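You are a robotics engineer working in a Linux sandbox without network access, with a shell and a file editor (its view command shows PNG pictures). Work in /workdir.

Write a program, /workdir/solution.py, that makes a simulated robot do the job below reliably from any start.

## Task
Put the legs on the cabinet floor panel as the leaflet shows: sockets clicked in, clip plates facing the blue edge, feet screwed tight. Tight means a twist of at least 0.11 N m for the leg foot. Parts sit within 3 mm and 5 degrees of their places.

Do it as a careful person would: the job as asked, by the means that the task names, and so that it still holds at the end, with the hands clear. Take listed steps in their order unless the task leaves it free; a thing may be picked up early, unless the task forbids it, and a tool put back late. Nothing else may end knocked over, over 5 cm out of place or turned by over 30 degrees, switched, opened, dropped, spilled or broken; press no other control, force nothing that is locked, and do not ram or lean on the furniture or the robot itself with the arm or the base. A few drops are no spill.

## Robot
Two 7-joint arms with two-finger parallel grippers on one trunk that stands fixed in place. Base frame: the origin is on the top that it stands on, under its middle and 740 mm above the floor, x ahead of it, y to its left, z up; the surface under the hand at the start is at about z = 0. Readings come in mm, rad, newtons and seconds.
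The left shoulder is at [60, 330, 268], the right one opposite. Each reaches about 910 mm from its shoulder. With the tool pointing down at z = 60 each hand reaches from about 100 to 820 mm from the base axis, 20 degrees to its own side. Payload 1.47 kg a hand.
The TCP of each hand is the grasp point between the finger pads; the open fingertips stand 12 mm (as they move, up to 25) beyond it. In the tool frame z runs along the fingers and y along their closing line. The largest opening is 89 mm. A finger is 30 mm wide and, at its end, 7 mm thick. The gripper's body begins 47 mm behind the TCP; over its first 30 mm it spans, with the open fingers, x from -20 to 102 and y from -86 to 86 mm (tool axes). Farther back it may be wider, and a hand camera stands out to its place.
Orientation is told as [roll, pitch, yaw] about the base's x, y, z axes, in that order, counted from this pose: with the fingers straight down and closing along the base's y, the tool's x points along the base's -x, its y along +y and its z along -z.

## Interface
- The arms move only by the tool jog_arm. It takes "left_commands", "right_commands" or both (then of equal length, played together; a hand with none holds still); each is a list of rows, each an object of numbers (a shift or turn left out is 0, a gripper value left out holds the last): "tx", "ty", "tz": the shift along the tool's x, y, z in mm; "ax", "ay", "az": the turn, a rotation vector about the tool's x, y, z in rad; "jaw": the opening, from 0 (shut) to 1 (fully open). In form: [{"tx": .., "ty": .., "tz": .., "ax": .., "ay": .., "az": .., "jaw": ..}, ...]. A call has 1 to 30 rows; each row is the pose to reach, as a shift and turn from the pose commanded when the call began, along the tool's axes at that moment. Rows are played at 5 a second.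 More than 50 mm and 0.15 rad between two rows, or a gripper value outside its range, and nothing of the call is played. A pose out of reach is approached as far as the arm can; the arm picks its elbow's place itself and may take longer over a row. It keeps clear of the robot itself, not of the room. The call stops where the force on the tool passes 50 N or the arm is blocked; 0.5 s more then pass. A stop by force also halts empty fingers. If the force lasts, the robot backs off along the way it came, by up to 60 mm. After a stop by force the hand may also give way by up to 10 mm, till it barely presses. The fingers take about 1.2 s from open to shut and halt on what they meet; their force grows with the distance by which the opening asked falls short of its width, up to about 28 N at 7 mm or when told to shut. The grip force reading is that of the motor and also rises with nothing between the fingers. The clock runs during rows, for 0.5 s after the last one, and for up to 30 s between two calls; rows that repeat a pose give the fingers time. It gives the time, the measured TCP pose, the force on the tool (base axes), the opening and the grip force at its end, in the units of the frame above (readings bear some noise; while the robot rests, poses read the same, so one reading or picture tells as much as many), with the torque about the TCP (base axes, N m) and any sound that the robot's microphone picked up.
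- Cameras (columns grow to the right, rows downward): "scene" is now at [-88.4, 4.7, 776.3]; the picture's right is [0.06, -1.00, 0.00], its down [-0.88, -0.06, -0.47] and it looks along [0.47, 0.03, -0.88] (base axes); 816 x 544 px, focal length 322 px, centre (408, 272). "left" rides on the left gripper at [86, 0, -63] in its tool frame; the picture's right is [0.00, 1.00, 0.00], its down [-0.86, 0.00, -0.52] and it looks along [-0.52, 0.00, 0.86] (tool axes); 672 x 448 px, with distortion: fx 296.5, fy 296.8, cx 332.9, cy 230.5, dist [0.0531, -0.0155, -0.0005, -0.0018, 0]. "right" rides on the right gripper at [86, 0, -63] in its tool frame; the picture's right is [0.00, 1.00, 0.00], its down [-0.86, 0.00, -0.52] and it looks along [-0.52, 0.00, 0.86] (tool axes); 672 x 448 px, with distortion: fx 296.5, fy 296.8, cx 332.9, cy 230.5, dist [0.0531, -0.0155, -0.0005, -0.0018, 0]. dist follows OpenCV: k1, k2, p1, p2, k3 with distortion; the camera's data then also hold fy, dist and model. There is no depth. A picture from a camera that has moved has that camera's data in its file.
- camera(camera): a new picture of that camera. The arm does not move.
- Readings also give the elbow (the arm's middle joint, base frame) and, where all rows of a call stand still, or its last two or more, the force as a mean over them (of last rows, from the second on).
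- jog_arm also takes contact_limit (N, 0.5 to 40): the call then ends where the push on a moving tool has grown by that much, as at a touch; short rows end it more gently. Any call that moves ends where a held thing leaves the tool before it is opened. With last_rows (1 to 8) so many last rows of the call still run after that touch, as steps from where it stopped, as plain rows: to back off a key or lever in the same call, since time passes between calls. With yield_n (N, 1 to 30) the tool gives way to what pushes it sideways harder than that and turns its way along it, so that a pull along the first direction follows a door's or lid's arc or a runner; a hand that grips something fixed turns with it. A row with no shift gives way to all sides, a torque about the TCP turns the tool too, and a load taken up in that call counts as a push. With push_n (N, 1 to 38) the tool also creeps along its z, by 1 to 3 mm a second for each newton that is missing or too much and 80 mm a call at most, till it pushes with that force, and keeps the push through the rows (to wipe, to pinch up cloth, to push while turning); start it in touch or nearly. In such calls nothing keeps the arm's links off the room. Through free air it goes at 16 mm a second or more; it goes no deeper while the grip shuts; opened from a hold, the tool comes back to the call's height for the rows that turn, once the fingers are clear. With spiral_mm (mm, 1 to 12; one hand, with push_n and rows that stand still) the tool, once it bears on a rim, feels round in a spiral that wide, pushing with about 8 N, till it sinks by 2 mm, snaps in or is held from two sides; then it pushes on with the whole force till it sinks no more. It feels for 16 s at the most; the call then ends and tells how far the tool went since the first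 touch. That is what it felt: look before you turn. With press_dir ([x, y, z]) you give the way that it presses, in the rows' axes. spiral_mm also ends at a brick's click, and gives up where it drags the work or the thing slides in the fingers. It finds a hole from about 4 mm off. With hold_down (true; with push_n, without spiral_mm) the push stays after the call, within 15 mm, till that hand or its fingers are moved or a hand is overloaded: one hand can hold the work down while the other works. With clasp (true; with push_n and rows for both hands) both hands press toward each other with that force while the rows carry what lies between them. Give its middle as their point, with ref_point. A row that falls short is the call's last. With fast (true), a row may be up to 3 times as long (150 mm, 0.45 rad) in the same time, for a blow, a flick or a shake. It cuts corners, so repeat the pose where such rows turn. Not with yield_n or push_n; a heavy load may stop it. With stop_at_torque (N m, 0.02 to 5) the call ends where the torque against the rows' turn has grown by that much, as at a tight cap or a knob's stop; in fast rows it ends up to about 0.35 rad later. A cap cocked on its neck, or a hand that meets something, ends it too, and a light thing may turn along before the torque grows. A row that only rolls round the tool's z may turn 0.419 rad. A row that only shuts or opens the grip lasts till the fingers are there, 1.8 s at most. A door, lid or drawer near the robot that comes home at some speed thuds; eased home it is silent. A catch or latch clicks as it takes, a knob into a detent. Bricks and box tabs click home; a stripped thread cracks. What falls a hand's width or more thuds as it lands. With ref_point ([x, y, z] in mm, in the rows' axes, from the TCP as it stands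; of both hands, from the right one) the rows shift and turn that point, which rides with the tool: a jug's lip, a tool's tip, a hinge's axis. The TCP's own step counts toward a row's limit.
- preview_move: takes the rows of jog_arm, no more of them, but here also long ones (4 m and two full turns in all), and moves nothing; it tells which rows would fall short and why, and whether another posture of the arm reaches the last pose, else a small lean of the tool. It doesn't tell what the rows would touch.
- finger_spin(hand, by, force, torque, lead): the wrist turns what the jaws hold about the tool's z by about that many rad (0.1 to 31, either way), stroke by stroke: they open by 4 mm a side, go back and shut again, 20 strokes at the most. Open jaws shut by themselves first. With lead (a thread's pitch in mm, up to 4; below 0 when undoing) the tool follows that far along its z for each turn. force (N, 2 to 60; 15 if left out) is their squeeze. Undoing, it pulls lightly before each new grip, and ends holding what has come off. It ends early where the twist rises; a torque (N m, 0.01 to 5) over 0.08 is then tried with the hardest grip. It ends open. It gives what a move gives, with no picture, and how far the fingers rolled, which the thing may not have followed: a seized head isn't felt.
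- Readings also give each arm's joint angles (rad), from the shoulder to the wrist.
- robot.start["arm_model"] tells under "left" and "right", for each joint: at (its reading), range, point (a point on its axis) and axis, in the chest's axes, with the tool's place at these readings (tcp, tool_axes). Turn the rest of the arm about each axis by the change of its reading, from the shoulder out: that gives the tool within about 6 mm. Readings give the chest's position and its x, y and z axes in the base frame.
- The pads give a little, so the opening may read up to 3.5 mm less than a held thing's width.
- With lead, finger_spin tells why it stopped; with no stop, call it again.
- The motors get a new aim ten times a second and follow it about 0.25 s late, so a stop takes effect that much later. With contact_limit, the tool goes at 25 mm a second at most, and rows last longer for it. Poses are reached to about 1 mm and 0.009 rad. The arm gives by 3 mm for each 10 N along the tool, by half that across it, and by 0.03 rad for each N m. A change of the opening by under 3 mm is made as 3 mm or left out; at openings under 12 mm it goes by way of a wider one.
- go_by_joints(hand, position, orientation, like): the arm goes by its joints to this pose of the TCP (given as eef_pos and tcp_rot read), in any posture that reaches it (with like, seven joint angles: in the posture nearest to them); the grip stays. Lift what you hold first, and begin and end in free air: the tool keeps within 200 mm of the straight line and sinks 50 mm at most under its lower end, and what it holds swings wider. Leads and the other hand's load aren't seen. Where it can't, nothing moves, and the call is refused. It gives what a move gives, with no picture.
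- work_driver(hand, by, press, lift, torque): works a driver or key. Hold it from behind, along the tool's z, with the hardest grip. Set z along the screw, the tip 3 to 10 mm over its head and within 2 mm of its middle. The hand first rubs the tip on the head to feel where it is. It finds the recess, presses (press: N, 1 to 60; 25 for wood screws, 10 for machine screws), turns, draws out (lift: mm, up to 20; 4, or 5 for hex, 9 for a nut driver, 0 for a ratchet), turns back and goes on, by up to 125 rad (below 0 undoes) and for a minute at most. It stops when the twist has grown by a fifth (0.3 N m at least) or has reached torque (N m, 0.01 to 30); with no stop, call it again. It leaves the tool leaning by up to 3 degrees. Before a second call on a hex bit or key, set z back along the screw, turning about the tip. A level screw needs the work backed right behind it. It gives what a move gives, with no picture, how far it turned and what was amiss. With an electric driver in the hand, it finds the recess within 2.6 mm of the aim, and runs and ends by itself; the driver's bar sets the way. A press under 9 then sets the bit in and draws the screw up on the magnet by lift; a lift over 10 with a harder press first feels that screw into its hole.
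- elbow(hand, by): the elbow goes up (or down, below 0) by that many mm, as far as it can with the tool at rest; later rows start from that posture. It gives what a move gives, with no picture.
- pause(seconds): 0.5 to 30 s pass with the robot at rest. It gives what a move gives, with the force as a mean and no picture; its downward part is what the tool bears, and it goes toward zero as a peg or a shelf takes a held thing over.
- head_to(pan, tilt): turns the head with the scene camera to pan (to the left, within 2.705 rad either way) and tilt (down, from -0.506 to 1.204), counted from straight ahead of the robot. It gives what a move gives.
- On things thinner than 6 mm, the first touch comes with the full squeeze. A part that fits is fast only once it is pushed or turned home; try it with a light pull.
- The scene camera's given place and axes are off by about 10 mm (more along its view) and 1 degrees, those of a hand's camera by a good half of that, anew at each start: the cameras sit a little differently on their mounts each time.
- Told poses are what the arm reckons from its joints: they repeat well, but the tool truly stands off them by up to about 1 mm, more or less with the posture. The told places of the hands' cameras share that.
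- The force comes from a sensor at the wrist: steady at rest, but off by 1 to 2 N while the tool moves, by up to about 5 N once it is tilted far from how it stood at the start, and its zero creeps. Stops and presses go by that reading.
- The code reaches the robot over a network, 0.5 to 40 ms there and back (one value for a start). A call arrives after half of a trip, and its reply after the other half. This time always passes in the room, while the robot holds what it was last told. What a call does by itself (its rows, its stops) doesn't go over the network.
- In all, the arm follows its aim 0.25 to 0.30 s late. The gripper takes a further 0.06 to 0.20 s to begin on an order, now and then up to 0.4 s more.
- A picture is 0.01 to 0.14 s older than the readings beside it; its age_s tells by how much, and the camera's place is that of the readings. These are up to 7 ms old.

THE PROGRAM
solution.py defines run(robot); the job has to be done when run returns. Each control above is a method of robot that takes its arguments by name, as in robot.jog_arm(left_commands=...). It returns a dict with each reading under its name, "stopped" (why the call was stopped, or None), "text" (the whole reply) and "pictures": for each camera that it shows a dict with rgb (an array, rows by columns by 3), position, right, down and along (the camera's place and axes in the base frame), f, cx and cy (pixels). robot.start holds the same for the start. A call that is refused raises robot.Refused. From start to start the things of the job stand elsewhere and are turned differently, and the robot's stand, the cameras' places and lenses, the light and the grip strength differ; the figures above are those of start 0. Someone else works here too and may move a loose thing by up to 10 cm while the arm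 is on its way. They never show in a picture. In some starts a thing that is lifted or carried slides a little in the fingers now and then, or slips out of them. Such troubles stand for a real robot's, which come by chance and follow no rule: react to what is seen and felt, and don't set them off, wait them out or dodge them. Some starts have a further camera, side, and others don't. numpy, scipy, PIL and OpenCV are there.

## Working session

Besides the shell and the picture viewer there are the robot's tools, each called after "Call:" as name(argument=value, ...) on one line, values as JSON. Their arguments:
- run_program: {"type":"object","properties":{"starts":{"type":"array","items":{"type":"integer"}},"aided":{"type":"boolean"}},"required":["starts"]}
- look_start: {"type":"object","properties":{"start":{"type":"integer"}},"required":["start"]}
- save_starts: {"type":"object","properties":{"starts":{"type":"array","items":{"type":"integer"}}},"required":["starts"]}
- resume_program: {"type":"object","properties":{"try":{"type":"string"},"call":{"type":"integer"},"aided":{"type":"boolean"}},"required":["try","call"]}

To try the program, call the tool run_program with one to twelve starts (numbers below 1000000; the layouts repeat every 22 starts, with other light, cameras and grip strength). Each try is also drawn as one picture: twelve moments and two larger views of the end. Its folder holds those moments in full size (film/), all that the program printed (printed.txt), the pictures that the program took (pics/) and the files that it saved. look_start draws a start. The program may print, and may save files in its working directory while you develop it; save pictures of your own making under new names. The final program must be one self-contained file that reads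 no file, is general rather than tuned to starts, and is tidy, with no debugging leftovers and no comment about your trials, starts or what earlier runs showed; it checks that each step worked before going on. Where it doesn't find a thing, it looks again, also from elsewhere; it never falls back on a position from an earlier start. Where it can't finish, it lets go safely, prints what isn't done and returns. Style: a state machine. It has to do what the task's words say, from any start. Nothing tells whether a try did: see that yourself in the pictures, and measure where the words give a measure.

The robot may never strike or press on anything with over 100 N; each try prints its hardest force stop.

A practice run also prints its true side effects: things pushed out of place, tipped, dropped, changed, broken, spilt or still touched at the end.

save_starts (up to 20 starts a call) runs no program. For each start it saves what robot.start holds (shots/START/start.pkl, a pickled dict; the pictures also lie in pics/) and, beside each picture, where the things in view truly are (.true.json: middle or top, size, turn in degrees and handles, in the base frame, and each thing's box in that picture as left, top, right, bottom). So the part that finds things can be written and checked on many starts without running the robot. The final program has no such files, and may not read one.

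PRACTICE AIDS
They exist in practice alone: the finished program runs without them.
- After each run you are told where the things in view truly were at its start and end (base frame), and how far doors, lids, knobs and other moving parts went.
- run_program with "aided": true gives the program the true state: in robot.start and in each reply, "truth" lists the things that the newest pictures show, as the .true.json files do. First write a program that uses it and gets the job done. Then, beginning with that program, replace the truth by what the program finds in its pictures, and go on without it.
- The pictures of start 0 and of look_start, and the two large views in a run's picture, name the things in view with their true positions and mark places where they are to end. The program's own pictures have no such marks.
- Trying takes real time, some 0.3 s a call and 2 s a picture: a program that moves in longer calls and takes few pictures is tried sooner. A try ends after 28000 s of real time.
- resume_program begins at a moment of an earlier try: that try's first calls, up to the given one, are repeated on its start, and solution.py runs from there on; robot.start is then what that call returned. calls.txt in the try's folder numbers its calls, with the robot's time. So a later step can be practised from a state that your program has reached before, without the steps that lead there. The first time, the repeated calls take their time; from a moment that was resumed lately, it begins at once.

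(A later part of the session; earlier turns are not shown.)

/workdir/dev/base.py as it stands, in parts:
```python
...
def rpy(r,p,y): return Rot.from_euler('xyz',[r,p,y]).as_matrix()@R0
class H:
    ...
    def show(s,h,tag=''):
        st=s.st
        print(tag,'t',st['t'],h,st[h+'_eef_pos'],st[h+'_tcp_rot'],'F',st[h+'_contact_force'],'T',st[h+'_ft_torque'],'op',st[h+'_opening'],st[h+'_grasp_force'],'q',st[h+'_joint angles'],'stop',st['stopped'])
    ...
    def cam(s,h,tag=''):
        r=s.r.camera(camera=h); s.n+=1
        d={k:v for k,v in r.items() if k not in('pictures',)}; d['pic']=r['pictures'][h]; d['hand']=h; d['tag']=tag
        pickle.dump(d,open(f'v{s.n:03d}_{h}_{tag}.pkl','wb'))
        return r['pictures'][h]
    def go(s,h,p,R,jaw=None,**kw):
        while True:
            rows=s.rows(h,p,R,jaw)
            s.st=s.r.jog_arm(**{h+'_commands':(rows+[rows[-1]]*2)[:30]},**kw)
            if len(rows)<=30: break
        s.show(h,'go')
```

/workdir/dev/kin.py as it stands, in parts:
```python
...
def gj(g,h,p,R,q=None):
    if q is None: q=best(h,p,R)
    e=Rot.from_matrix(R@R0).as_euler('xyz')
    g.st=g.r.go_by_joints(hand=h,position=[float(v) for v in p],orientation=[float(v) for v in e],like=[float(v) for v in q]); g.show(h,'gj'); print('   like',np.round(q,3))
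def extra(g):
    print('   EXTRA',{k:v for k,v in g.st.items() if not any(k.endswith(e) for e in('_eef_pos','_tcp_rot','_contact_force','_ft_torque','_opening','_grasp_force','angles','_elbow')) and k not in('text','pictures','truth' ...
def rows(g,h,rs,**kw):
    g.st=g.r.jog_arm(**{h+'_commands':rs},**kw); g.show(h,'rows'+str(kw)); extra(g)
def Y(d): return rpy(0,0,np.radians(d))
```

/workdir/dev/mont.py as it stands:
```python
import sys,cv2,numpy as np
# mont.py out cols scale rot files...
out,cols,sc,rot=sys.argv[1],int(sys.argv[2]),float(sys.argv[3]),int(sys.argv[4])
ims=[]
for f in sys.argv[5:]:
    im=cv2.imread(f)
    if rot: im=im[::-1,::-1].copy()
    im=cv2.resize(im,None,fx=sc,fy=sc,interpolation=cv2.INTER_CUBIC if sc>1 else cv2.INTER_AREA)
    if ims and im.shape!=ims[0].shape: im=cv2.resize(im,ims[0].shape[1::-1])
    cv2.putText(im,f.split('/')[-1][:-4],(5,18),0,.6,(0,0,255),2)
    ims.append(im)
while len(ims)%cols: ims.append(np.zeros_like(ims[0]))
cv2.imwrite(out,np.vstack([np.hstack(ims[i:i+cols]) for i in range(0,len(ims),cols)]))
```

View /workdir/view/a.png

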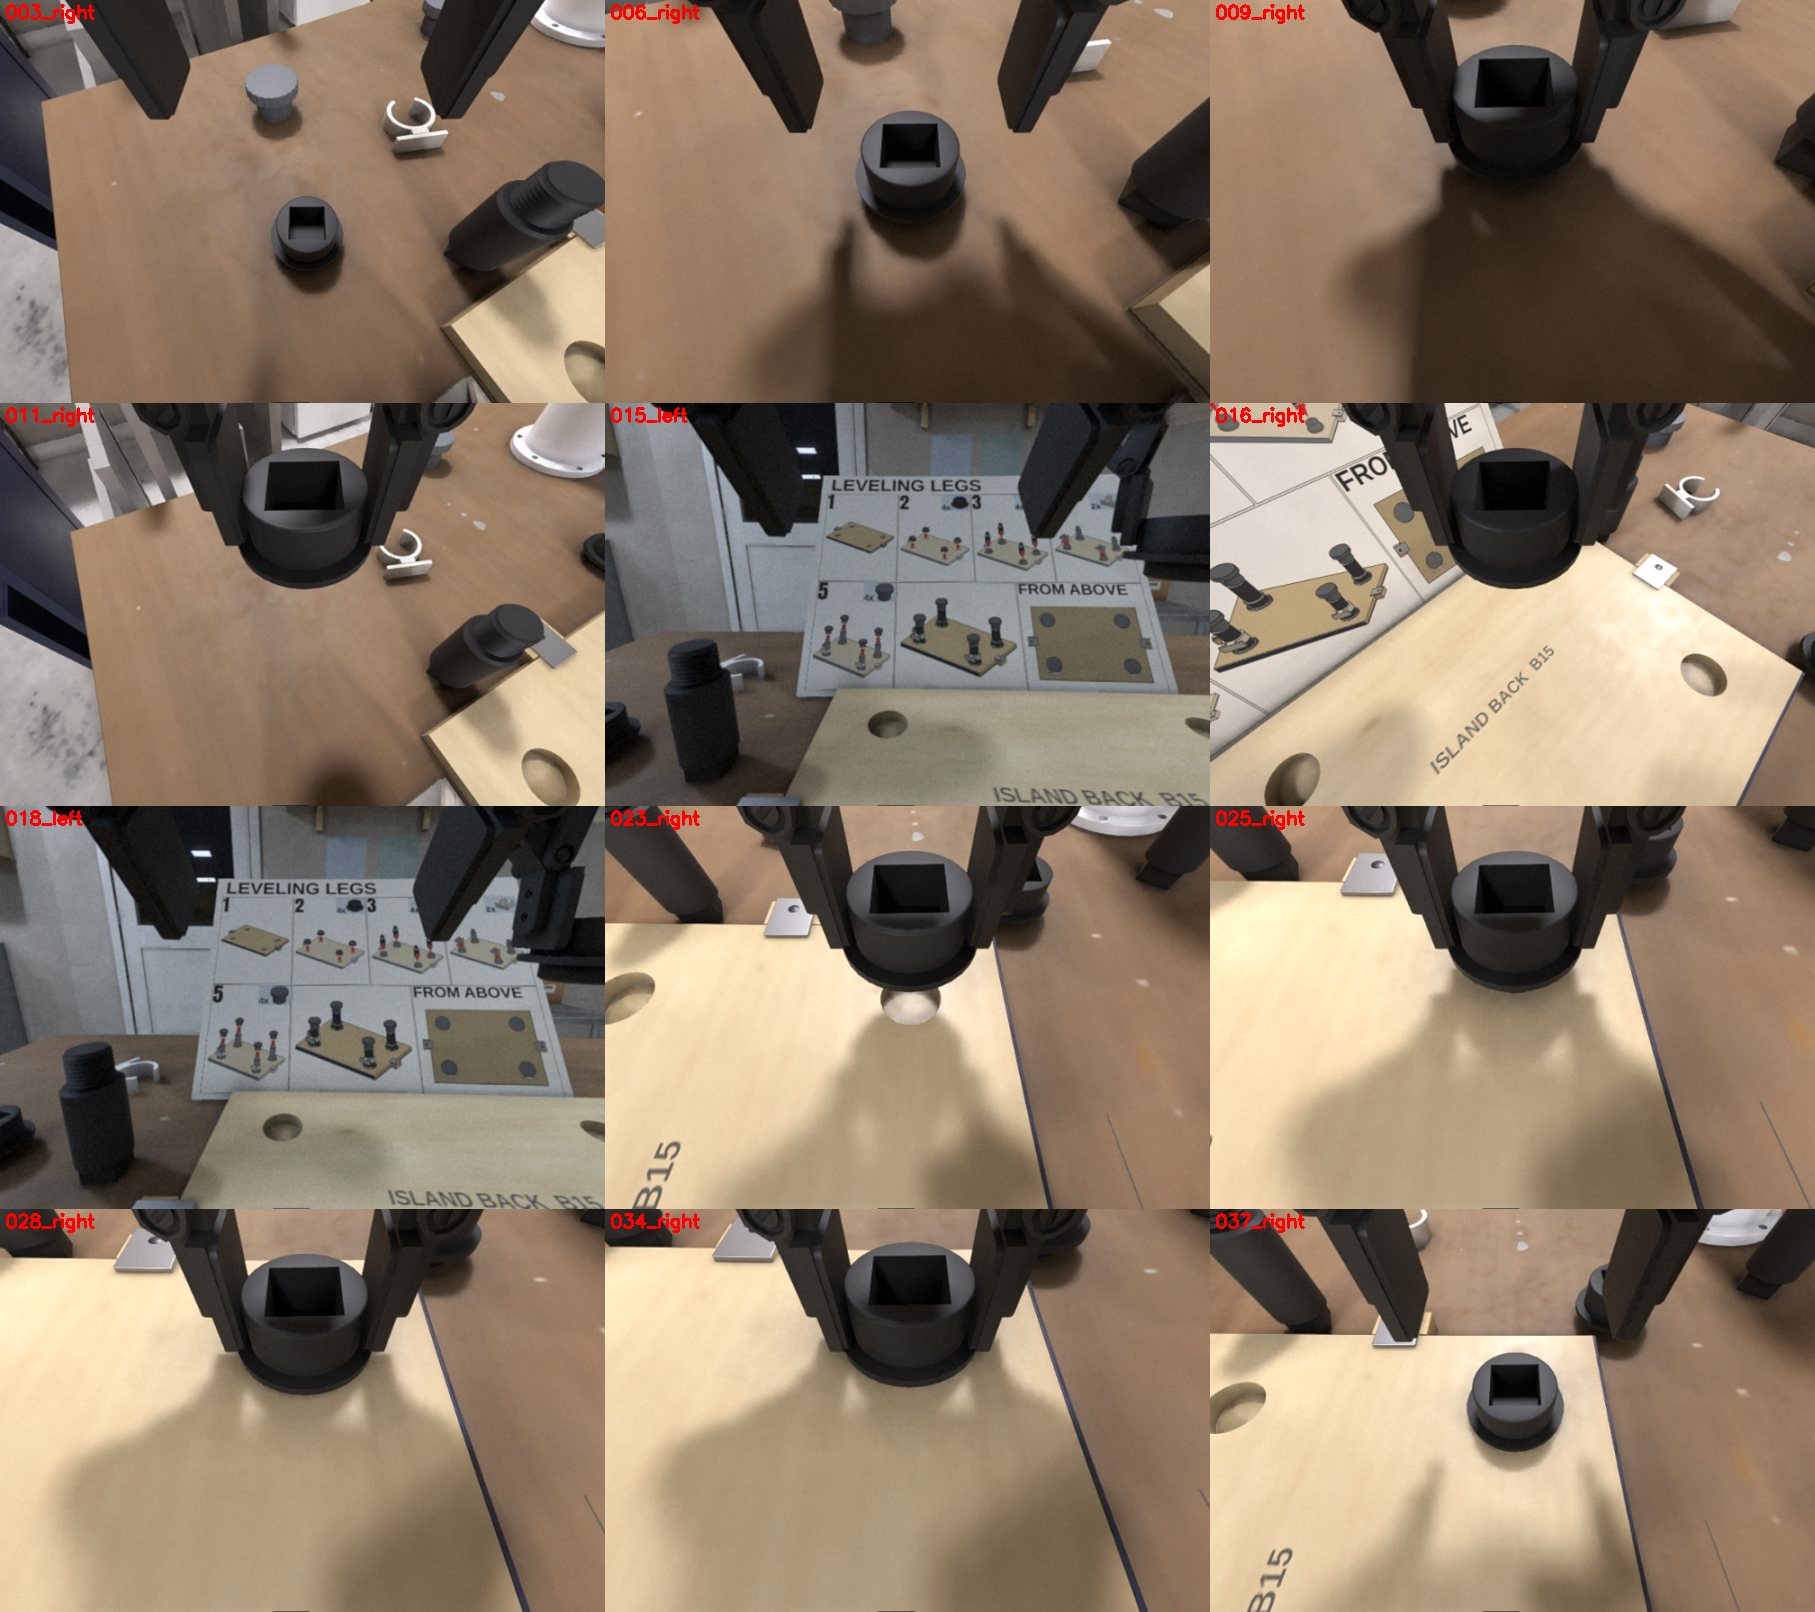

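```bash
cd /workdir; cat dev/base.py dev/kin.py > solution.py; cat >> solution.py <<'E'
def run(robot):
    g=H(robot); h='right'
    g.go(h,[275,-70,200],Y(-90))
    g.go('left',[330,150,200],rpy(0,-0.8,0))
    def showit(tag,z):
        gj(g,h,[400,-100,260],Y(-45)); g.go(h,[450,50,z],Y(-45)); g.cam('left',tag); g.cam(h,tag)
        g.go(h,[450,50,z],Y(-100)); g.cam('left',tag); g.go(h,[385,-70,z+30],Y(-45))
    gj(g,h,[443,-160,200],Y(-67),); g.cam(h,'leg')
    g.go(h,[443,-160,135],Y(-67),jaw=.7); g.cam(h,'leg')
    g.go(h,[443,-160,75],Y(-67))
    rows(g,h,[{'jaw':0}]); g.cam(h,'legheld')
    g.go(h,[443,-160,220],Y(-67))
    showit('leg',215)
    gj(g,h,[275,-70,200],Y(-90)); g.cam(h,'legheld')
    g.go(h,[275,-70,150],Y(-90)); g.cam(h,'legheld')
    g.go(h,[275,-70,124],Y(-90)); g.cam(h,'legheld')
    rows(g,h,[{'tz':2*k} for k in range(1,16)],contact_limit=4); g.cam(h,'legheld')
    rows(g,h,[{}]*5,push_n=10)
    rows(g,h,[{}]*5,push_n=20)
    rows(g,h,[{}]*5,push_n=30)
    rows(g,h,[{'jaw':.7}])
    rows(g,h,[{}]*3)
    g.go(h,[275,-70,210],Y(-90)); g.cam(h,'legin')
    # clip: ring centre = box centre - 7.5 * normal(70 deg); camera over the open side
    n=np.array([np.cos(np.radians(70)),np.sin(np.radians(70))]); c=np.array([394,-287])-7.5*n
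    gj(g,h,[*c,200],Y(-110)); g.cam(h,'clip')
    g.go(h,[*c,80],Y(-110),jaw=.8); g.cam(h,'clip')
    g.go(h,[*c,27],Y(-110))
    rows(g,h,[{'jaw':0}]); g.cam(h,'clipheld')
    g.go(h,[*c,220],Y(-110))
    gj(g,h,[275,-70,220],Y(0)); g.cam(h,'clipheld')
    g.go(h,[275,-70,165],Y(0)); g.cam(h,'clipheld')
    g.go(h,[275,-70,145],Y(0)); g.cam(h,'clipheld')
    rows(g,h,[{'tz':3*k} for k in range(1,27)],contact_limit=4); g.cam(h,'clipheld')
E
```

```text
(no output)
```

Call:
resume_program(try="008_start0", call=31, aided=true)

```text
start 0: the program ran to its end; ended at 91 s after 48 calls; force stops 0; side effects: legs leg1 is still touched; legs clip1 is still touched; picture: runs/009_start0/film.png
truly, at the start (base frame, mm): cabinet leg middle [295.0, 476.0, 52.0], turned -79.0 degrees; toe kick clip middle [551.0, 410.0, 10.0], turned 154.0 degrees; cabinet leg middle [443.0, -160.0, 52.0], turned -157.0 degrees; toe kick clip middle [394.0, -287.0, 10.0], turned 160.0 degrees; cabinet leg middle [418.0, 347.0, 52.0], turned 95.0 degrees; cabinet leg middle [64.0, -204.0, 52.0], turned 142.0 degrees; leg socket middle [432.0, 455.0, 18.0], turned 167.0 degrees; leg foot middle [162.0, 393.0, 19.0], turned 163.0 degrees; leg socket middle [198.0, -167.0, 18.0], turned -1.0 degrees; leg foot middle [236.0, -417.0, 19.0], turned -14.0 degrees; leg socket middle [185.0, 304.0, 18.0], turned 169.0 degrees; leg foot middle [451.0, 577.0, 19.0], turned -92.0 degrees; leg socket middle [549.0, -232.0, 18.0], turned 60.0 degrees; leg foot middle [502.0, -388.0, 19.0], turned -55.0 degrees; leaflet middle [601.0, 108.0, 133.0], turned -90.0 degrees
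truly, at the end (base frame, mm): cabinet leg middle [295.0, 476.0, 52.0], turned -79.0 degrees; toe kick clip middle [551.0, 410.0, 10.0], turned 154.0 degrees; cabinet leg middle [275.0, -70.0, 79.0], turned 180.0 degrees; toe kick clip middle [268.0, -69.0, 67.0], turned -90.0 degrees; cabinet leg middle [418.0, 347.0, 52.0], turned 95.0 degrees; cabinet leg middle [64.0, -204.0, 52.0], turned 142.0 degrees; leg socket middle [432.0, 455.0, 18.0], turned 167.0 degrees; leg foot middle [162.0, 393.0, 19.0], turned 163.0 degrees; leg socket middle [198.0, -167.0, 18.0], turned -1.0 degrees; leg foot middle [236.0, -417.0, 19.0], turned -14.0 degrees; leg socket middle [185.0, 304.0, 18.0], turned 169.0 degrees; leg foot middle [451.0, 577.0, 19.0], turned -92.0 degrees; leg socket middle [275.0, -70.0, 26.0], turned 91.0 degrees; leg foot middle [502.0, -388.0, 19.0], turned -55.0 degrees; leaflet middle [601.0, 108.0, 133.0], turned -90.0 degrees
03, -0.003, -1.576] F [-0.1, 0.1, 0.3] T [-0.03, -0.01, 0.0] op 62.8 0.0 q [0.841, -0.422, 0.04, 2.538, 0.014, 1.026, -0.693] stop None
gj t 73.2 right [391.4, -293.6, 199.5] [-0.004, 0.002, -1.914] F [0.0, 0.1, 0.1] T [-0.03, 0.01, 0.0] op 62.8 0.1 q [0.119, -0.435, -0.012, 2.545, -0.002, 1.035, -1.117] stop None
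   like [ 0.108 -0.437 -0.     2.546  0.     1.033 -1.114]
go t 75.6 right [391.6, -295.0, 80.6] [0.005, -0.004, -1.923] F [-0.1, 0.2, 0.2] T [-0.05, -0.01, 0.01] op 70.8 0.1 q [0.119, -0.182, -0.012, 2.721, -0.012, 0.599, -1.1] stop None
go t 77.0 right [392.0, -293.7, 27.2] [-0.002, 0.003, -1.923] F [-0.1, 0.0, 0.5] T [-0.01, -0.02, 0.0] op 70.8 0.1 q [0.122, 0.009, -0.014, 2.74, 0.01, 0.394, -1.119] stop None
rows{} t 78.9 right [392.1, -293.7, 27.3] [-0.002, 0.003, -1.923] F [0.0, 0.2, 0.7] T [-0.05, -0.01, 0.0] op 48.0 27.7 q [0.122, 0.009, -0.014, 2.738, 0.01, 0.394, -1.119] stop None
   EXTRA {'stopped': None, 'left_mean force': [0.35, 0.4, -0.04], 'right_mean force': [-0.15, 0.03, 0.61]}
go t 80.9 right [391.2, -293.8, 219.3] [-0.002, 0.003, -1.923] F [-0.1, 0.1, 0.1] T [-0.02, 0.0, 0.0] op 48.0 27.6 q [0.124, -0.461, -0.016, 2.506, -0.003, 1.096, -1.107] stop None
gj t 83.0 right [275.2, -69.7, 219.8] [-0.002, -0.002, 0.002] F [0.0, 0.3, 0.1] T [-0.05, 0.0, 0.0] op 48.0 27.3 q [0.876, -0.442, 0.005, 2.491, -0.002, 1.093, -2.262] stop None
   like [ 0.88  -0.444 -0.     2.492  0.     1.094 -2.262]
go t 84.4 right [275.0, -70.6, 165.0] [0.005, 0.0, -0.002] F [-0.3, 0.0, 0.3] T [-0.01, -0.05, 0.01] op 48.0 27.1 q [0.876, -0.375, 0.002, 2.604, 0.005, 0.909, -2.265] stop None
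go t 85.6 right [274.3, -70.0, 145.2] [-0.003, 0.0, -0.002] F [0.0, -0.1, 0.2] T [0.0, 0.0, 0.01] op 48.0 27.0 q [0.876, -0.332, 0.007, 2.63, 0.0, 0.846, -2.257] stop None
rows{'contact_limit': 4} t 90.7 right [274.8, -69.1, 84.2] [-0.003, 0.0, -0.002] F [-0.6, 0.0, 1.0] T [-0.02, -0.06, 0.0] op 48.0 27.6 q [0.873, -0.173, 0.01, 2.698, -0.002, 0.62, -2.255] stop stopped in row 23 (right hand): the force on the tool changed by as much as was asked; the commanded pose now lies on the row's line, as far along as the tool got
   EXTRA {'stopped': "stopped in row 23 (right hand): the force on the tool changed by as much as was asked; the commanded pose now lies on the row's line, as far along as the tool got", 'stopped in row 23 (right hand)': "the force on the tool changed by as much as was asked; the commanded pose now lies on the row's line, as far along as the tool got"}
```

```bash
cd /workdir; D=$(ls -d runs/* | tail -1); echo $D; cat $D/printed.txt | sed 's/ q \[[^]]*\]//' | grep -v "like" | cut -c1-260; python3 dev/mont.py view/a.png 4 0.72 1 $(ls $D/pics/*.png | tail -n 18)
```

```text
runs/009_start0
go t 37.0 right [275.1, -69.5, 200.1] [0.0, 0.0, -1.569] F [-0.2, 0.3, -0.1] T [-0.05, -0.03, 0.0] op 70.8 0.1 stop None
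go t 38.2 left [329.9, 149.8, 200.1] [0.003, -0.801, 0.0] F [0.4, 0.2, -0.3] T [-0.07, 0.02, -0.01] op 88.8 0.0 stop None
gj t 40.0 right [443.3, -160.5, 199.9] [0.0, 0.001, -1.175] F [0.1, -0.1, 0.1] T [0.01, 0.01, 0.01] op 70.8 0.0 stop None
go t 41.5 right [442.4, -159.6, 134.9] [0.0, 0.002, -1.166] F [-0.1, 0.2, 0.2] T [-0.03, -0.02, 0.0] op 62.8 0.1 stop None
go t 42.9 right [443.7, -160.4, 75.3] [0.0, -0.001, -1.166] F [-0.1, 0.0, 0.1] T [-0.01, -0.01, 0.01] op 62.8 0.2 stop None
rows{} t 44.4 right [443.6, -160.4, 75.1] [0.0, -0.001, -1.166] F [0.1, 0.4, 0.5] T [-0.06, 0.0, 0.0] op 38.0 27.7 stop None
   EXTRA {'stopped': None, 'left_mean force': [0.48, 0.24, -0.1], 'right_mean force': [0.03, 0.15, 0.32]}
go t 46.2 right [442.4, -159.6, 220.6] [0.0, -0.001, -1.166] F [0.1, 0.1, -0.6] T [-0.01, 0.02, 0.0] op 38.0 27.6 stop None
gj t 47.2 right [399.6, -99.5, 260.2] [0.004, -0.002, -0.787] F [0.2, 0.2, -0.8] T [-0.04, 0.03, 0.0] op 38.0 28.1 stop None
go t 49.0 right [449.7, 49.9, 214.2] [-0.005, 0.0, -0.783] F [-0.1, 0.1, -0.3] T [-0.02, -0.02, 0.01] op 38.0 27.9 stop None
go t 51.4 right [450.1, 50.0, 215.1] [0.0, 0.0, -1.744] F [-0.1, 0.3, -0.3] T [-0.05, -0.01, 0.0] op 38.0 28.6 stop None
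go t 53.8 right [384.8, -70.1, 245.1] [0.003, 0.0, -0.789] F [-0.2, 0.1, -0.3] T [-0.02, -0.03, 0.01] op 38.0 28.2 stop None
gj t 55.7 right [274.3, -70.3, 199.5] [-0.002, -0.002, -1.566] F [0.5, 0.2, -0.1] T [-0.03, 0.07, 0.01] op 38.0 28.1 stop None
go t 57.1 right [275.6, -69.8, 150.3] [0.002, 0.004, -1.574] F [0.0, 0.0, -0.1] T [0.01, -0.01, 0.01] op 38.0 28.4 stop None
go t 58.3 right [275.0, -70.2, 124.1] [-0.003, -0.003, -1.574] F [-0.1, 0.0, -0.4] T [0.0, -0.01, 0.01] op 38.0 28.4 stop None
rows{'contact_limit': 4} t 61.5 right [275.3, -70.2, 101.4] [-0.002, -0.003, -1.574] F [-0.2, 0.1, 0.7] T [-0.05, -0.02, 0.01] op 38.0 28.1 stop stopped in row 13 (right hand): the force on the tool changed by as much as was asked; the commanded pose now lies 
   EXTRA {'stopped': "stopped in row 13 (right hand): the force on the tool changed by as much as was asked; the commanded pose now lies on the row's line, as far along as the tool got", 'stopped in row 13 (right hand)': "the force on the tool changed by as mu
rows{'push_n': 10} t 63.1 right [275.3, -70.1, 101.4] [-0.001, -0.003, -1.573] F [-2.6, -3.0, 8.3] T [-0.1, 0.02, 0.04] op 38.0 28.1 stop None
   EXTRA {'stopped': None, 'left_mean force': [0.4, 0.22, -0.08], 'right_mean force': [-2.82, -3.08, 8.69]}
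rows{'push_n': 20} t 64.7 right [275.4, -70.0, 101.4] [-0.003, -0.005, -1.571] F [-5.8, -7.1, 18.1] T [-0.16, 0.11, 0.11] op 38.0 27.8 stop None
   EXTRA {'stopped': None, 'left_mean force': [0.39, 0.24, -0.05], 'right_mean force': [-6.01, -7.11, 18.68]}
rows{'push_n': 30} t 66.2 right [275.5, -69.9, 101.2] [-0.005, -0.004, -1.569] F [-8.7, -11.1, 28.3] T [-0.25, 0.24, 0.18] op 38.0 27.4 stop None
   EXTRA {'stopped': None, 'left_mean force': [0.43, 0.3, -0.05], 'right_mean force': [-8.93, -11.07, 28.32]}
rows{} t 68.0 right [275.4, -70.0, 101.2] [-0.005, -0.004, -1.568] F [0.1, 0.1, 0.5] T [-0.02, 0.02, 0.0] op 62.8 0.2 stop None
   EXTRA {'stopped': None, 'left_mean force': [0.41, 0.32, -0.04], 'right_mean force': [0.0, -0.1, 0.54]}
rows{} t 69.2 right [275.4, -70.0, 101.2] [-0.005, -0.003, -1.569] F [0.0, -0.1, 0.2] T [0.01, -0.01, 0.0] op 62.8 0.1 stop None
   EXTRA {'stopped': None, 'left_mean force': [0.37, 0.33, -0.03], 'right_mean force': [0.08, -0.01, 0.35]}
go t 70.8 right [274.1, -70.2, 198.8] [0.003, -0.003, -1.576] F [-0.1, 0.1, 0.3] T [-0.03, -0.01, 0.0] op 62.8 0.0 stop None
gj t 73.2 right [391.4, -293.6, 199.5] [-0.004, 0.002, -1.914] F [0.0, 0.1, 0.1] T [-0.03, 0.01, 0.0] op 62.8 0.1 stop None
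go t 75.6 right [391.6, -295.0, 80.6] [0.005, -0.004, -1.923] F [-0.1, 0.2, 0.2] T [-0.05, -0.01, 0.01] op 70.8 0.1 stop None
go t 77.0 right [392.0, -293.7, 27.2] [-0.002, 0.003, -1.923] F [-0.1, 0.0, 0.5] T [-0.01, -0.02, 0.0] op 70.8 0.1 stop None
rows{} t 78.9 right [392.1, -293.7, 27.3] [-0.002, 0.003, -1.923] F [0.0, 0.2, 0.7] T [-0.05, -0.01, 0.0] op 48.0 27.7 stop None
   EXTRA {'stopped': None, 'left_mean force': [0.35, 0.4, -0.04], 'right_mean force': [-0.15, 0.03, 0.61]}
go t 80.9 right [391.2, -293.8, 219.3] [-0.002, 0.003, -1.923] F [-0.1, 0.1, 0.1] T [-0.02, 0.0, 0.0] op 48.0 27.6 stop None
gj t 83.0 right [275.2, -69.7, 219.8] [-0.002, -0.002, 0.002] F [0.0, 0.3, 0.1] T [-0.05, 0.0, 0.0] op 48.0 27.3 stop None
go t 84.4 right [275.0, -70.6, 165.0] [0.005, 0.0, -0.002] F [-0.3, 0.0, 0.3] T [-0.01, -0.05, 0.01] op 48.0 27.1 stop None
go t 85.6 right [274.3, -70.0, 145.2] [-0.003, 0.0, -0.002] F [0.0, -0.1, 0.2] T [0.0, 0.0, 0.01] op 48.0 27.0 stop None
rows{'contact_limit': 4} t 90.7 right [274.8, -69.1, 84.2] [-0.003, 0.0, -0.002] F [-0.6, 0.0, 1.0] T [-0.02, -0.06, 0.0] op 48.0 27.6 stop stopped in row 23 (right hand): the force on the tool changed by as much as was asked; the commanded pose now lies on th
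   EXTRA {'stopped': "stopped in row 23 (right hand): the force on the tool changed by as much as was asked; the commanded pose now lies on the row's line, as far along as the tool got", 'stopped in row 23 (right hand)': "the force on the tool changed by as mu
```

View /workdir/view/a.png

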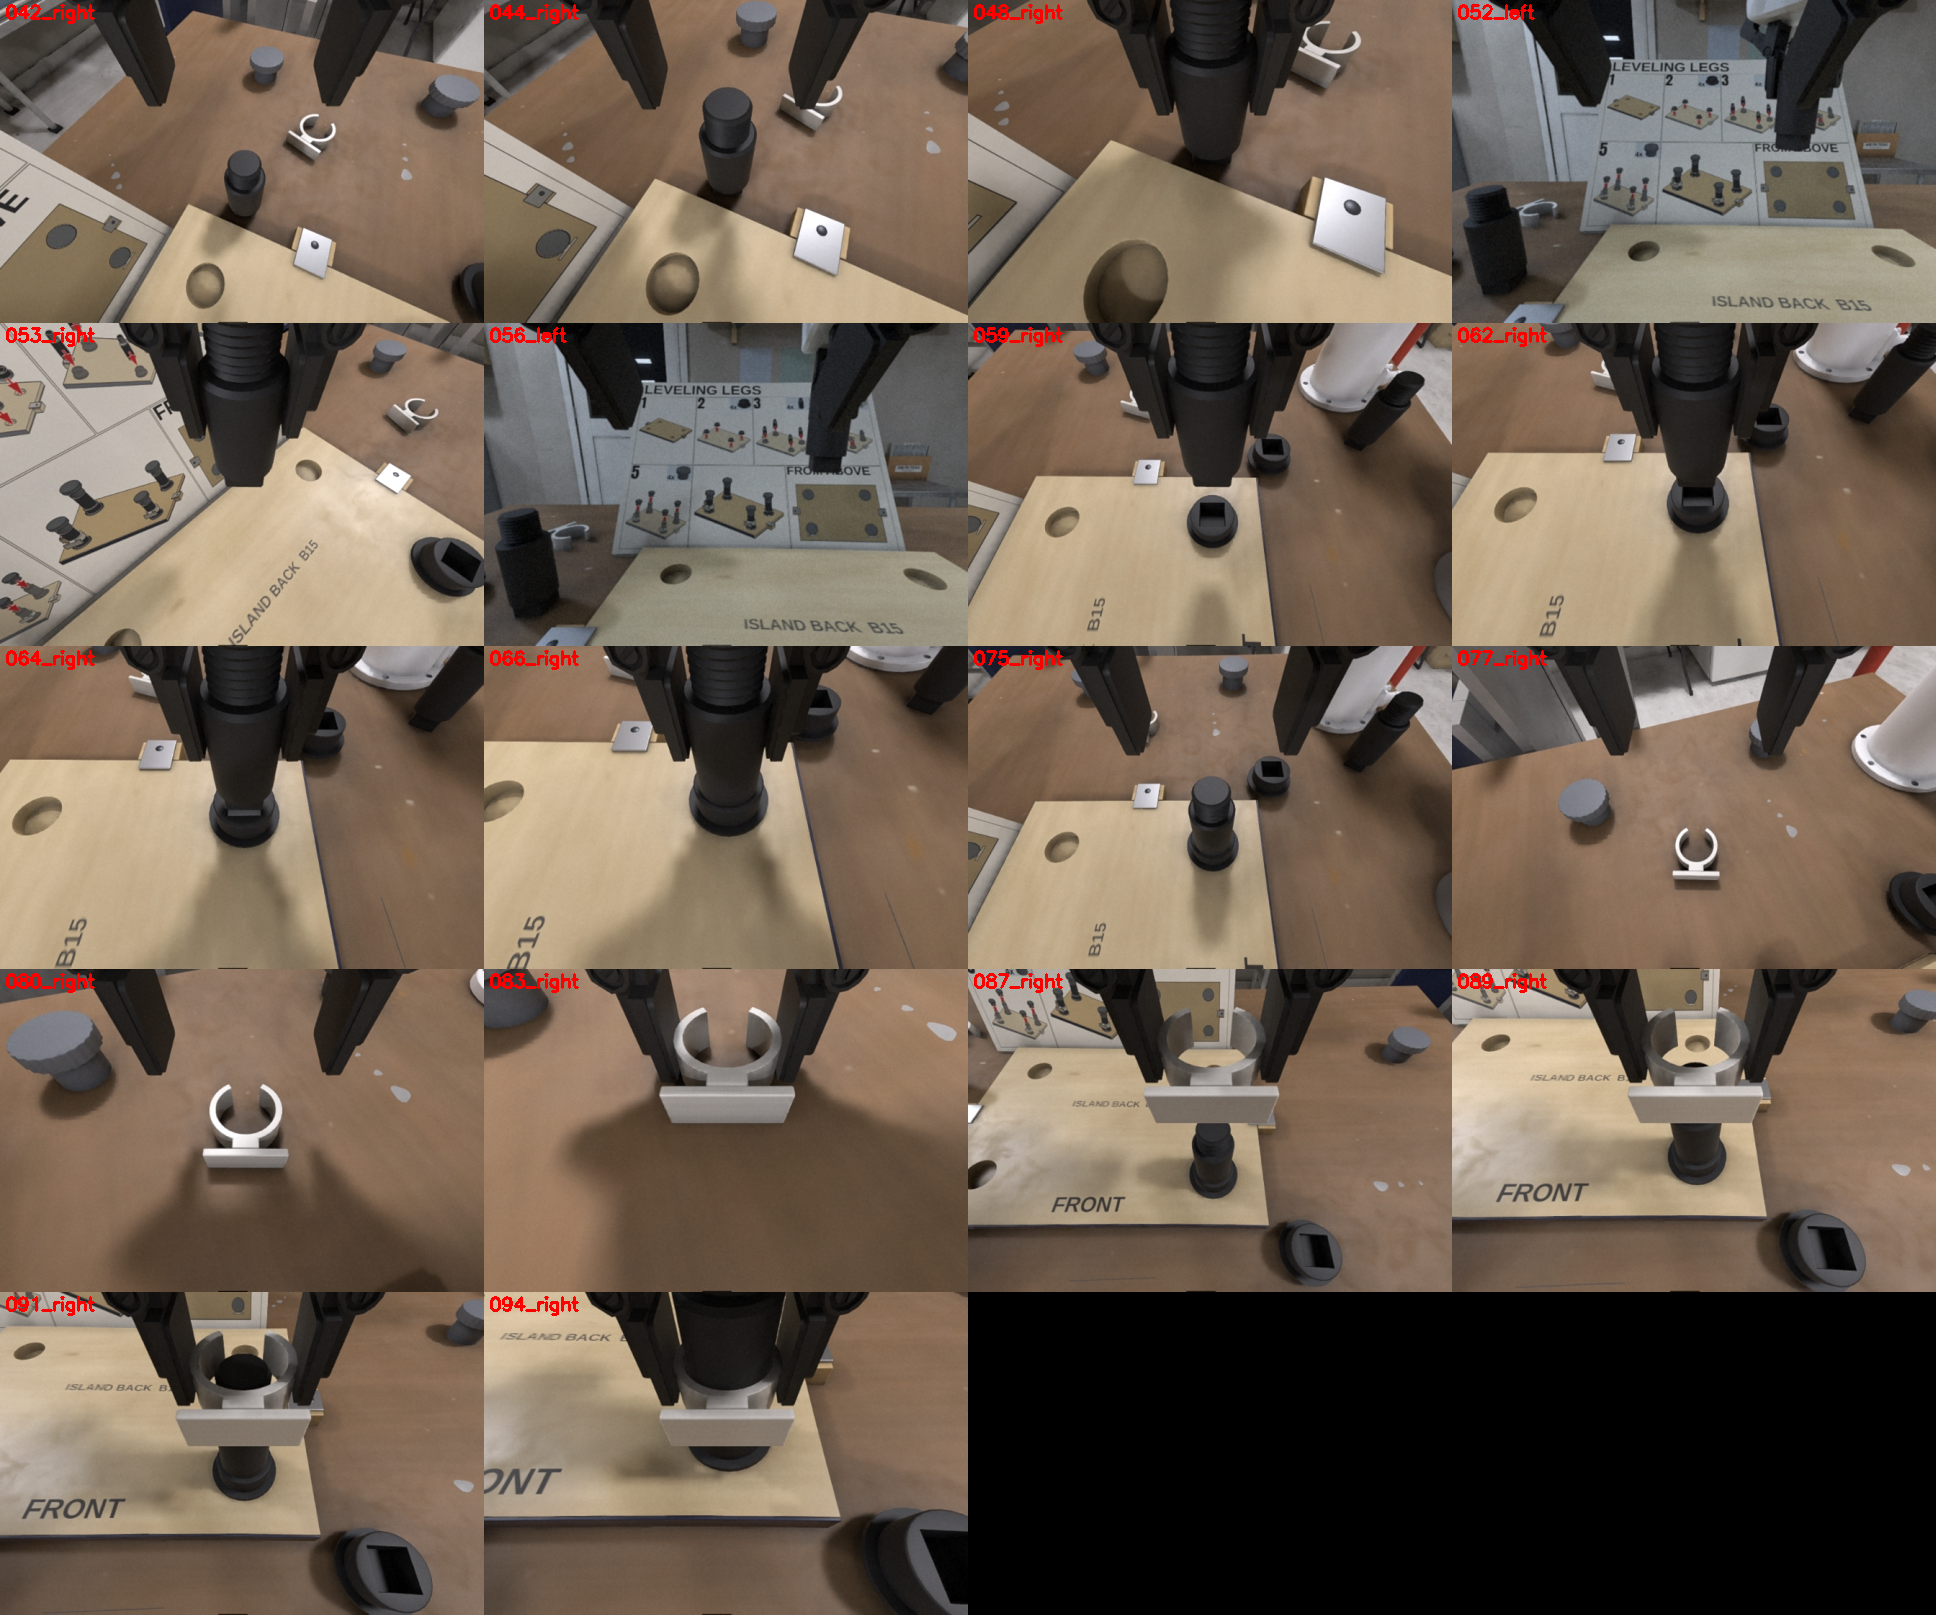

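```bash
cd /workdir; cat dev/base.py dev/kin.py > solution.py; cat >> solution.py <<'E'
def tr(g,name,c):
    r=g.r.camera(camera='scene')
    print('   TRUTH',[(t['centre'],t['yaw'],t['tilt'],t['foot_top_z']) for t in r['truth'] if t['name']==name and np.hypot(*(np.array(t['centre'][:2])-c))<40])
def run(robot):
    g=H(robot); h='right'
    rows(g,h,[{'tz':-1.5}]*2)
    rows(g,h,[{'jaw':.7}]); g.cam(h,'cliprel')
    g.go(h,[275,-70,190],Y(0)); g.cam(h,'clipon'); tr(g,'toe kick clip',[275,-70])
    gj(g,h,[502,-388,200],Y(-90)); g.cam(h,'foot')
    g.go(h,[502,-388,80],Y(-90),jaw=.9); g.cam(h,'foot')
    g.go(h,[502,-388,43],Y(-90))
    rows(g,h,[{'jaw':0}]); g.cam(h,'footheld')
    g.go(h,[502,-388,220],Y(-90))
    gj(g,h,[400,-100,260],Y(-45)); g.go(h,[450,70,200],Y(-45)); g.cam('left','foot'); g.go(h,[450,70,200],Y(-100)); g.cam('left','foot');g.go(h,[385,-70,230],Y(-45))
    gj(g,h,[275,-70,240],Y(-90)); g.cam(h,'footheld')
    g.go(h,[275,-70,182],Y(-90)); g.cam(h,'footheld')
    rows(g,h,[{'tz':2*k} for k in range(1,21)],contact_limit=4); g.cam(h,'footheld'); tr(g,'leg foot',[275,-70])
    for k in range(3):
        g.st=robot.finger_spin(hand=h,by=6.3,force=15,torque=.15,lead=3); g.show(h,'spin'); extra(g); g.cam(h,'spin'); tr(g,'leg foot',[275,-70])
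E
```

```text
(no output)
```

Call:
resume_program(try="009_start0", call=79, aided=true)

```text
start 0: the program ran to its end; ended at 203 s after 36 calls; force stops 0; side effects: none; picture: runs/010_start0/film.png
truly, at the start (base frame, mm): cabinet leg middle [295.0, 476.0, 52.0], turned -79.0 degrees; toe kick clip middle [551.0, 410.0, 10.0], turned 154.0 degrees; cabinet leg middle [443.0, -160.0, 52.0], turned -157.0 degrees; toe kick clip middle [394.0, -287.0, 10.0], turned 160.0 degrees; cabinet leg middle [418.0, 347.0, 52.0], turned 95.0 degrees; cabinet leg middle [64.0, -204.0, 52.0], turned 142.0 degrees; leg socket middle [432.0, 455.0, 18.0], turned 167.0 degrees; leg foot middle [162.0, 393.0, 19.0], turned 163.0 degrees; leg socket middle [198.0, -167.0, 18.0], turned -1.0 degrees; leg foot middle [236.0, -417.0, 19.0], turned -14.0 degrees; leg socket middle [185.0, 304.0, 18.0], turned 169.0 degrees; leg foot middle [451.0, 577.0, 19.0], turned -92.0 degrees; leg socket middle [549.0, -232.0, 18.0], turned 60.0 degrees; leg foot middle [502.0, -388.0, 19.0], turned -55.0 degrees; leaflet middle [601.0, 108.0, 133.0], turned -90.0 degrees
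truly, at the end (base frame, mm): cabinet leg middle [295.0, 476.0, 52.0], turned -79.0 degrees; toe kick clip middle [551.0, 410.0, 10.0], turned 154.0 degrees; cabinet leg middle [275.0, -70.0, 78.0], turned -179.0 degrees; toe kick clip middle [269.0, -70.0, 53.0], turned -85.0 degrees; cabinet leg middle [418.0, 347.0, 52.0], turned 95.0 degrees; cabinet leg middle [64.0, -204.0, 52.0], turned 142.0 degrees; leg socket middle [432.0, 455.0, 18.0], turned 167.0 degrees; leg foot middle [162.0, 393.0, 19.0], turned 163.0 degrees; leg socket middle [198.0, -167.0, 18.0], turned -1.0 degrees; leg foot middle [236.0, -417.0, 19.0], turned -14.0 degrees; leg socket middle [185.0, 304.0, 18.0], turned 169.0 degrees; leg foot middle [451.0, 577.0, 19.0], turned -92.0 degrees; leg socket middle [275.0, -70.0, 26.0], turned 91.0 degrees; leg foot middle [275.0, -70.0, 125.0], turned -56.0 degrees; leaflet middle [601.0, 108.0, 133.0], turned -90.0 degrees
2.8 27.2 q [0.649, -0.176, 0.023, 2.229, 0.009, 1.087, -1.684] stop None
gj t 114.0 right [275.1, -69.8, 239.9] [-0.003, 0.0, -1.569] F [-0.2, 0.0, -0.2] T [-0.01, -0.03, 0.01] op 52.8 27.5 q [0.862, -0.459, 0.014, 2.443, 0.01, 1.159, -0.703] stop None
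   like [ 0.88  -0.461 -0.     2.446  0.     1.156 -0.691]
go t 115.4 right [274.6, -69.5, 182.0] [0.005, 0.0, -1.576] F [0.0, -0.2, 0.0] T [0.01, 0.0, 0.0] op 52.8 27.4 q [0.855, -0.4, 0.028, 2.571, 0.009, 0.967, -0.689] stop None
rows{'contact_limit': 4} t 118.5 right [274.8, -69.5, 159.8] [0.003, 0.0, -1.576] F [0.1, 0.1, 0.8] T [-0.04, 0.04, 0.0] op 52.8 27.4 q [0.853, -0.361, 0.03, 2.609, 0.009, 0.89, -0.689] stop stopped in row 13 (right hand): the force on the tool changed by as much as was asked; the commanded pose now lies on the row's line, as far along as the tool got
   EXTRA {'stopped': "stopped in row 13 (right hand): the force on the tool changed by as much as was asked; the commanded pose now lies on the row's line, as far along as the tool got", 'stopped in row 13 (right hand)': "the force on the tool changed by as much as was asked; the commanded pose now lies on the row's line, as far along as the tool got"}
   TRUTH [([275.0, -70.0, 134.0], -57.0, 0, [115.0, 153.0])]
spin t 137.8 right [274.6, -69.9, 156.5] [-0.001, 0.004, 1.55] F [-0.2, 0.2, 0.4] T [-0.03, -0.03, 0.0] op 65.6 0.2 q [0.14, -0.468, 0.724, 2.599, 0.374, 0.941, 2.173] stop None
   EXTRA {'stopped': None, 'left_mean force': [0.41, 0.55, 0.0], 'right_mean force': [-0.09, 0.12, 0.34], 'fingers rolled': 6.301, 'strokes': 3}
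   TRUTH [([275.0, -70.0, 131.0], -57.0, 0, [112.0, 150.0])]
spin t 166.2 right [275.4, -69.8, 154.3] [0.014, 0.005, 1.529] F [-0.1, -0.1, 0.1] T [0.0, -0.01, -0.01] op 65.6 0.1 q [0.115, -0.456, 0.74, 2.59, 0.382, 0.948, 2.18] stop None
   EXTRA {'stopped': None, 'left_mean force': [0.3, 0.61, 0.13], 'right_mean force': [-0.21, -0.02, 0.15], 'fingers rolled': 6.301, 'strokes': 3}
   TRUTH [([275.0, -70.0, 128.0], -57.0, 0, [109.0, 147.0])]
spin t 202.6 right [275.8, -69.2, 152.1] [0.014, 0.0, 2.553] F [0.1, 0.3, 0.0] T [-0.05, 0.02, 0.0] op 65.6 0.0 q [0.276, -0.396, 0.595, 2.595, 0.274, 0.913, 1.248] stop the twist at the wrist rose to the torque asked for
   EXTRA {'stopped': 'the twist at the wrist rose to the torque asked for', 'left_mean force': [0.38, 0.48, 0.22], 'right_mean force': [0.12, 0.05, 0.09], 'fingers rolled': 5.463, 'strokes': 4}
   TRUTH [([275.0, -70.0, 125.0], -56.0, 0, [106.0, 144.0])]
```

```bash
cd /workdir; D=$(ls -d runs/* | tail -1); echo $D; tail -3 runs/009_start0/calls.txt; cat $D/printed.txt | grep -v "like" | cut -c1-420; python3 dev/mont.py view/a.png 4 0.72 1 $(ls $D/pics/*_{left,right}.png | sort| tail -n 12)
```

```text
runs/010_start0
77 85.6 s camera
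78 90.7 s jog_arm
79 90.7 s camera
rows{} t 91.6 right [274.8, -69.8, 85.1] [-0.003, 0.0, -0.002] F [0.0, 0.0, 0.1] T [-0.01, 0.0, 0.01] op 48.0 26.7 q [0.873, -0.178, 0.01, 2.698, -0.002, 0.625, -2.255] stop None
   EXTRA {'stopped': None}
rows{} t 92.6 right [274.8, -69.8, 85.1] [-0.003, 0.0, -0.002] F [0.0, 0.0, 0.2] T [-0.01, 0.0, 0.01] op 62.0 0.0 q [0.873, -0.178, 0.01, 2.698, -0.002, 0.625, -2.255] stop None
   EXTRA {'stopped': None, 'left_mean force': [0.46, 0.39, -0.02], 'right_mean force': [-0.01, 0.0, 0.2]}
go t 94.2 right [274.8, -70.0, 190.6] [-0.003, 0.0, -0.002] F [0.0, 0.1, 0.3] T [-0.03, 0.01, 0.0] op 62.0 0.0 q [0.871, -0.408, 0.01, 2.552, 0.002, 1.002, -2.26] stop None
   TRUTH [([269.0, -70.0, 53.0], -85.0, 0, [43.0, 63.0])]
gj t 96.9 right [502.4, -387.9, 200.2] [-0.004, -0.002, -1.573] F [-0.1, 0.1, 0.1] T [-0.03, -0.01, 0.0] op 62.0 0.0 q [-0.098, -0.044, -0.031, 2.173, -0.003, 1.016, -1.695] stop None
go t 98.5 right [501.5, -387.6, 79.5] [0.007, 0.002, -1.572] F [0.0, 0.1, 0.3] T [-0.02, -0.01, 0.0] op 79.6 0.0 q [-0.101, 0.154, -0.03, 2.33, 0.014, 0.653, -1.71] stop None
go t 99.7 right [502.0, -387.8, 43.1] [-0.002, 0.002, -1.564] F [0.0, -0.2, 0.3] T [0.03, -0.01, -0.01] op 80.0 0.0 q [-0.103, 0.248, -0.026, 2.334, 0.016, 0.562, -1.719] stop None
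rows{} t 101.8 right [502.1, -387.8, 43.2] [-0.002, 0.002, -1.566] F [0.0, 0.0, 0.3] T [0.01, 0.0, 0.0] op 52.8 27.1 q [-0.103, 0.248, -0.026, 2.334, 0.016, 0.564, -1.719] stop None
   EXTRA {'stopped': None, 'left_mean force': [0.43, 0.42, -0.09], 'right_mean force': [-0.09, 0.01, 0.27]}
go t 103.6 right [502.5, -388.0, 220.1] [-0.005, 0.0, -1.573] F [-0.3, 0.0, -0.3] T [-0.02, -0.04, 0.0] op 52.8 27.3 q [-0.103, -0.063, -0.026, 2.135, -0.003, 1.075, -1.696] stop None
gj t 105.2 right [399.0, -98.7, 260.3] [-0.001, 0.0, -0.785] F [0.3, -0.4, 0.2] T [0.05, 0.02, -0.01] op 52.8 27.3 q [0.579, -0.216, 0.017, 2.176, 0.005, 1.182, -1.761] stop None
go t 107.3 right [450.8, 69.4, 199.6] [-0.001, 0.002, -0.785] F [-0.1, -0.1, -0.2] T [0.01, -0.01, 0.0] op 52.8 27.2 q [0.681, 0.323, 0.133, 1.712, -0.045, 1.11, -1.529] stop None
go t 109.7 right [450.1, 69.6, 200.5] [0.004, 0.0, -1.745] F [0.0, 0.2, -0.3] T [-0.04, 0.01, -0.01] op 52.8 27.5 q [0.77, 0.316, 0.033, 1.717, -0.016, 1.107, -0.588] stop None
go t 112.1 right [384.9, -69.7, 229.3] [0.004, 0.003, -0.791] F [0.1, 0.0, -0.1] T [-0.01, 0.02, 0.0] op 52.8 27.2 q [0.649, -0.176, 0.023, 2.229, 0.009, 1.087, -1.684] stop None
gj t 114.0 right [275.1, -69.8, 239.9] [-0.003, 0.0, -1.569] F [-0.2, 0.0, -0.2] T [-0.01, -0.03, 0.01] op 52.8 27.5 q [0.862, -0.459, 0.014, 2.443, 0.01, 1.159, -0.703] stop None
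go t 115.4 right [274.6, -69.5, 182.0] [0.005, 0.0, -1.576] F [0.0, -0.2, 0.0] T [0.01, 0.0, 0.0] op 52.8 27.4 q [0.855, -0.4, 0.028, 2.571, 0.009, 0.967, -0.689] stop None
rows{'contact_limit': 4} t 118.5 right [274.8, -69.5, 159.8] [0.003, 0.0, -1.576] F [0.1, 0.1, 0.8] T [-0.04, 0.04, 0.0] op 52.8 27.4 q [0.853, -0.361, 0.03, 2.609, 0.009, 0.89, -0.689] stop stopped in row 13 (right hand): the force on the tool changed by as much as was asked; the commanded pose now lies on the row's line, as far along as the tool got
   EXTRA {'stopped': "stopped in row 13 (right hand): the force on the tool changed by as much as was asked; the commanded pose now lies on the row's line, as far along as the tool got", 'stopped in row 13 (right hand)': "the force on the tool changed by as much as was asked; the commanded pose now lies on the row's line, as far along as the tool got"}
   TRUTH [([275.0, -70.0, 134.0], -57.0, 0, [115.0, 153.0])]
spin t 137.8 right [274.6, -69.9, 156.5] [-0.001, 0.004, 1.55] F [-0.2, 0.2, 0.4] T [-0.03, -0.03, 0.0] op 65.6 0.2 q [0.14, -0.468, 0.724, 2.599, 0.374, 0.941, 2.173] stop None
   EXTRA {'stopped': None, 'left_mean force': [0.41, 0.55, 0.0], 'right_mean force': [-0.09, 0.12, 0.34], 'fingers rolled': 6.301, 'strokes': 3}
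   TRUTH [([275.0, -70.0, 131.0], -57.0, 0, [112.0, 150.0])]
spin t 166.2 right [275.4, -69.8, 154.3] [0.014, 0.005, 1.529] F [-0.1, -0.1, 0.1] T [0.0, -0.01, -0.01] op 65.6 0.1 q [0.115, -0.456, 0.74, 2.59, 0.382, 0.948, 2.18] stop None
   EXTRA {'stopped': None, 'left_mean force': [0.3, 0.61, 0.13], 'right_mean force': [-0.21, -0.02, 0.15], 'fingers rolled': 6.301, 'strokes': 3}
   TRUTH [([275.0, -70.0, 128.0], -57.0, 0, [109.0, 147.0])]
spin t 202.6 right [275.8, -69.2, 152.1] [0.014, 0.0, 2.553] F [0.1, 0.3, 0.0] T [-0.05, 0.02, 0.0] op 65.6 0.0 q [0.276, -0.396, 0.595, 2.595, 0.274, 0.913, 1.248] stop the twist at the wrist rose to the torque asked for
   EXTRA {'stopped': 'the twist at the wrist rose to the torque asked for', 'left_mean force': [0.38, 0.48, 0.22], 'right_mean force': [0.12, 0.05, 0.09], 'fingers rolled': 5.463, 'strokes': 4}
   TRUTH [([275.0, -70.0, 125.0], -56.0, 0, [106.0, 144.0])]
```

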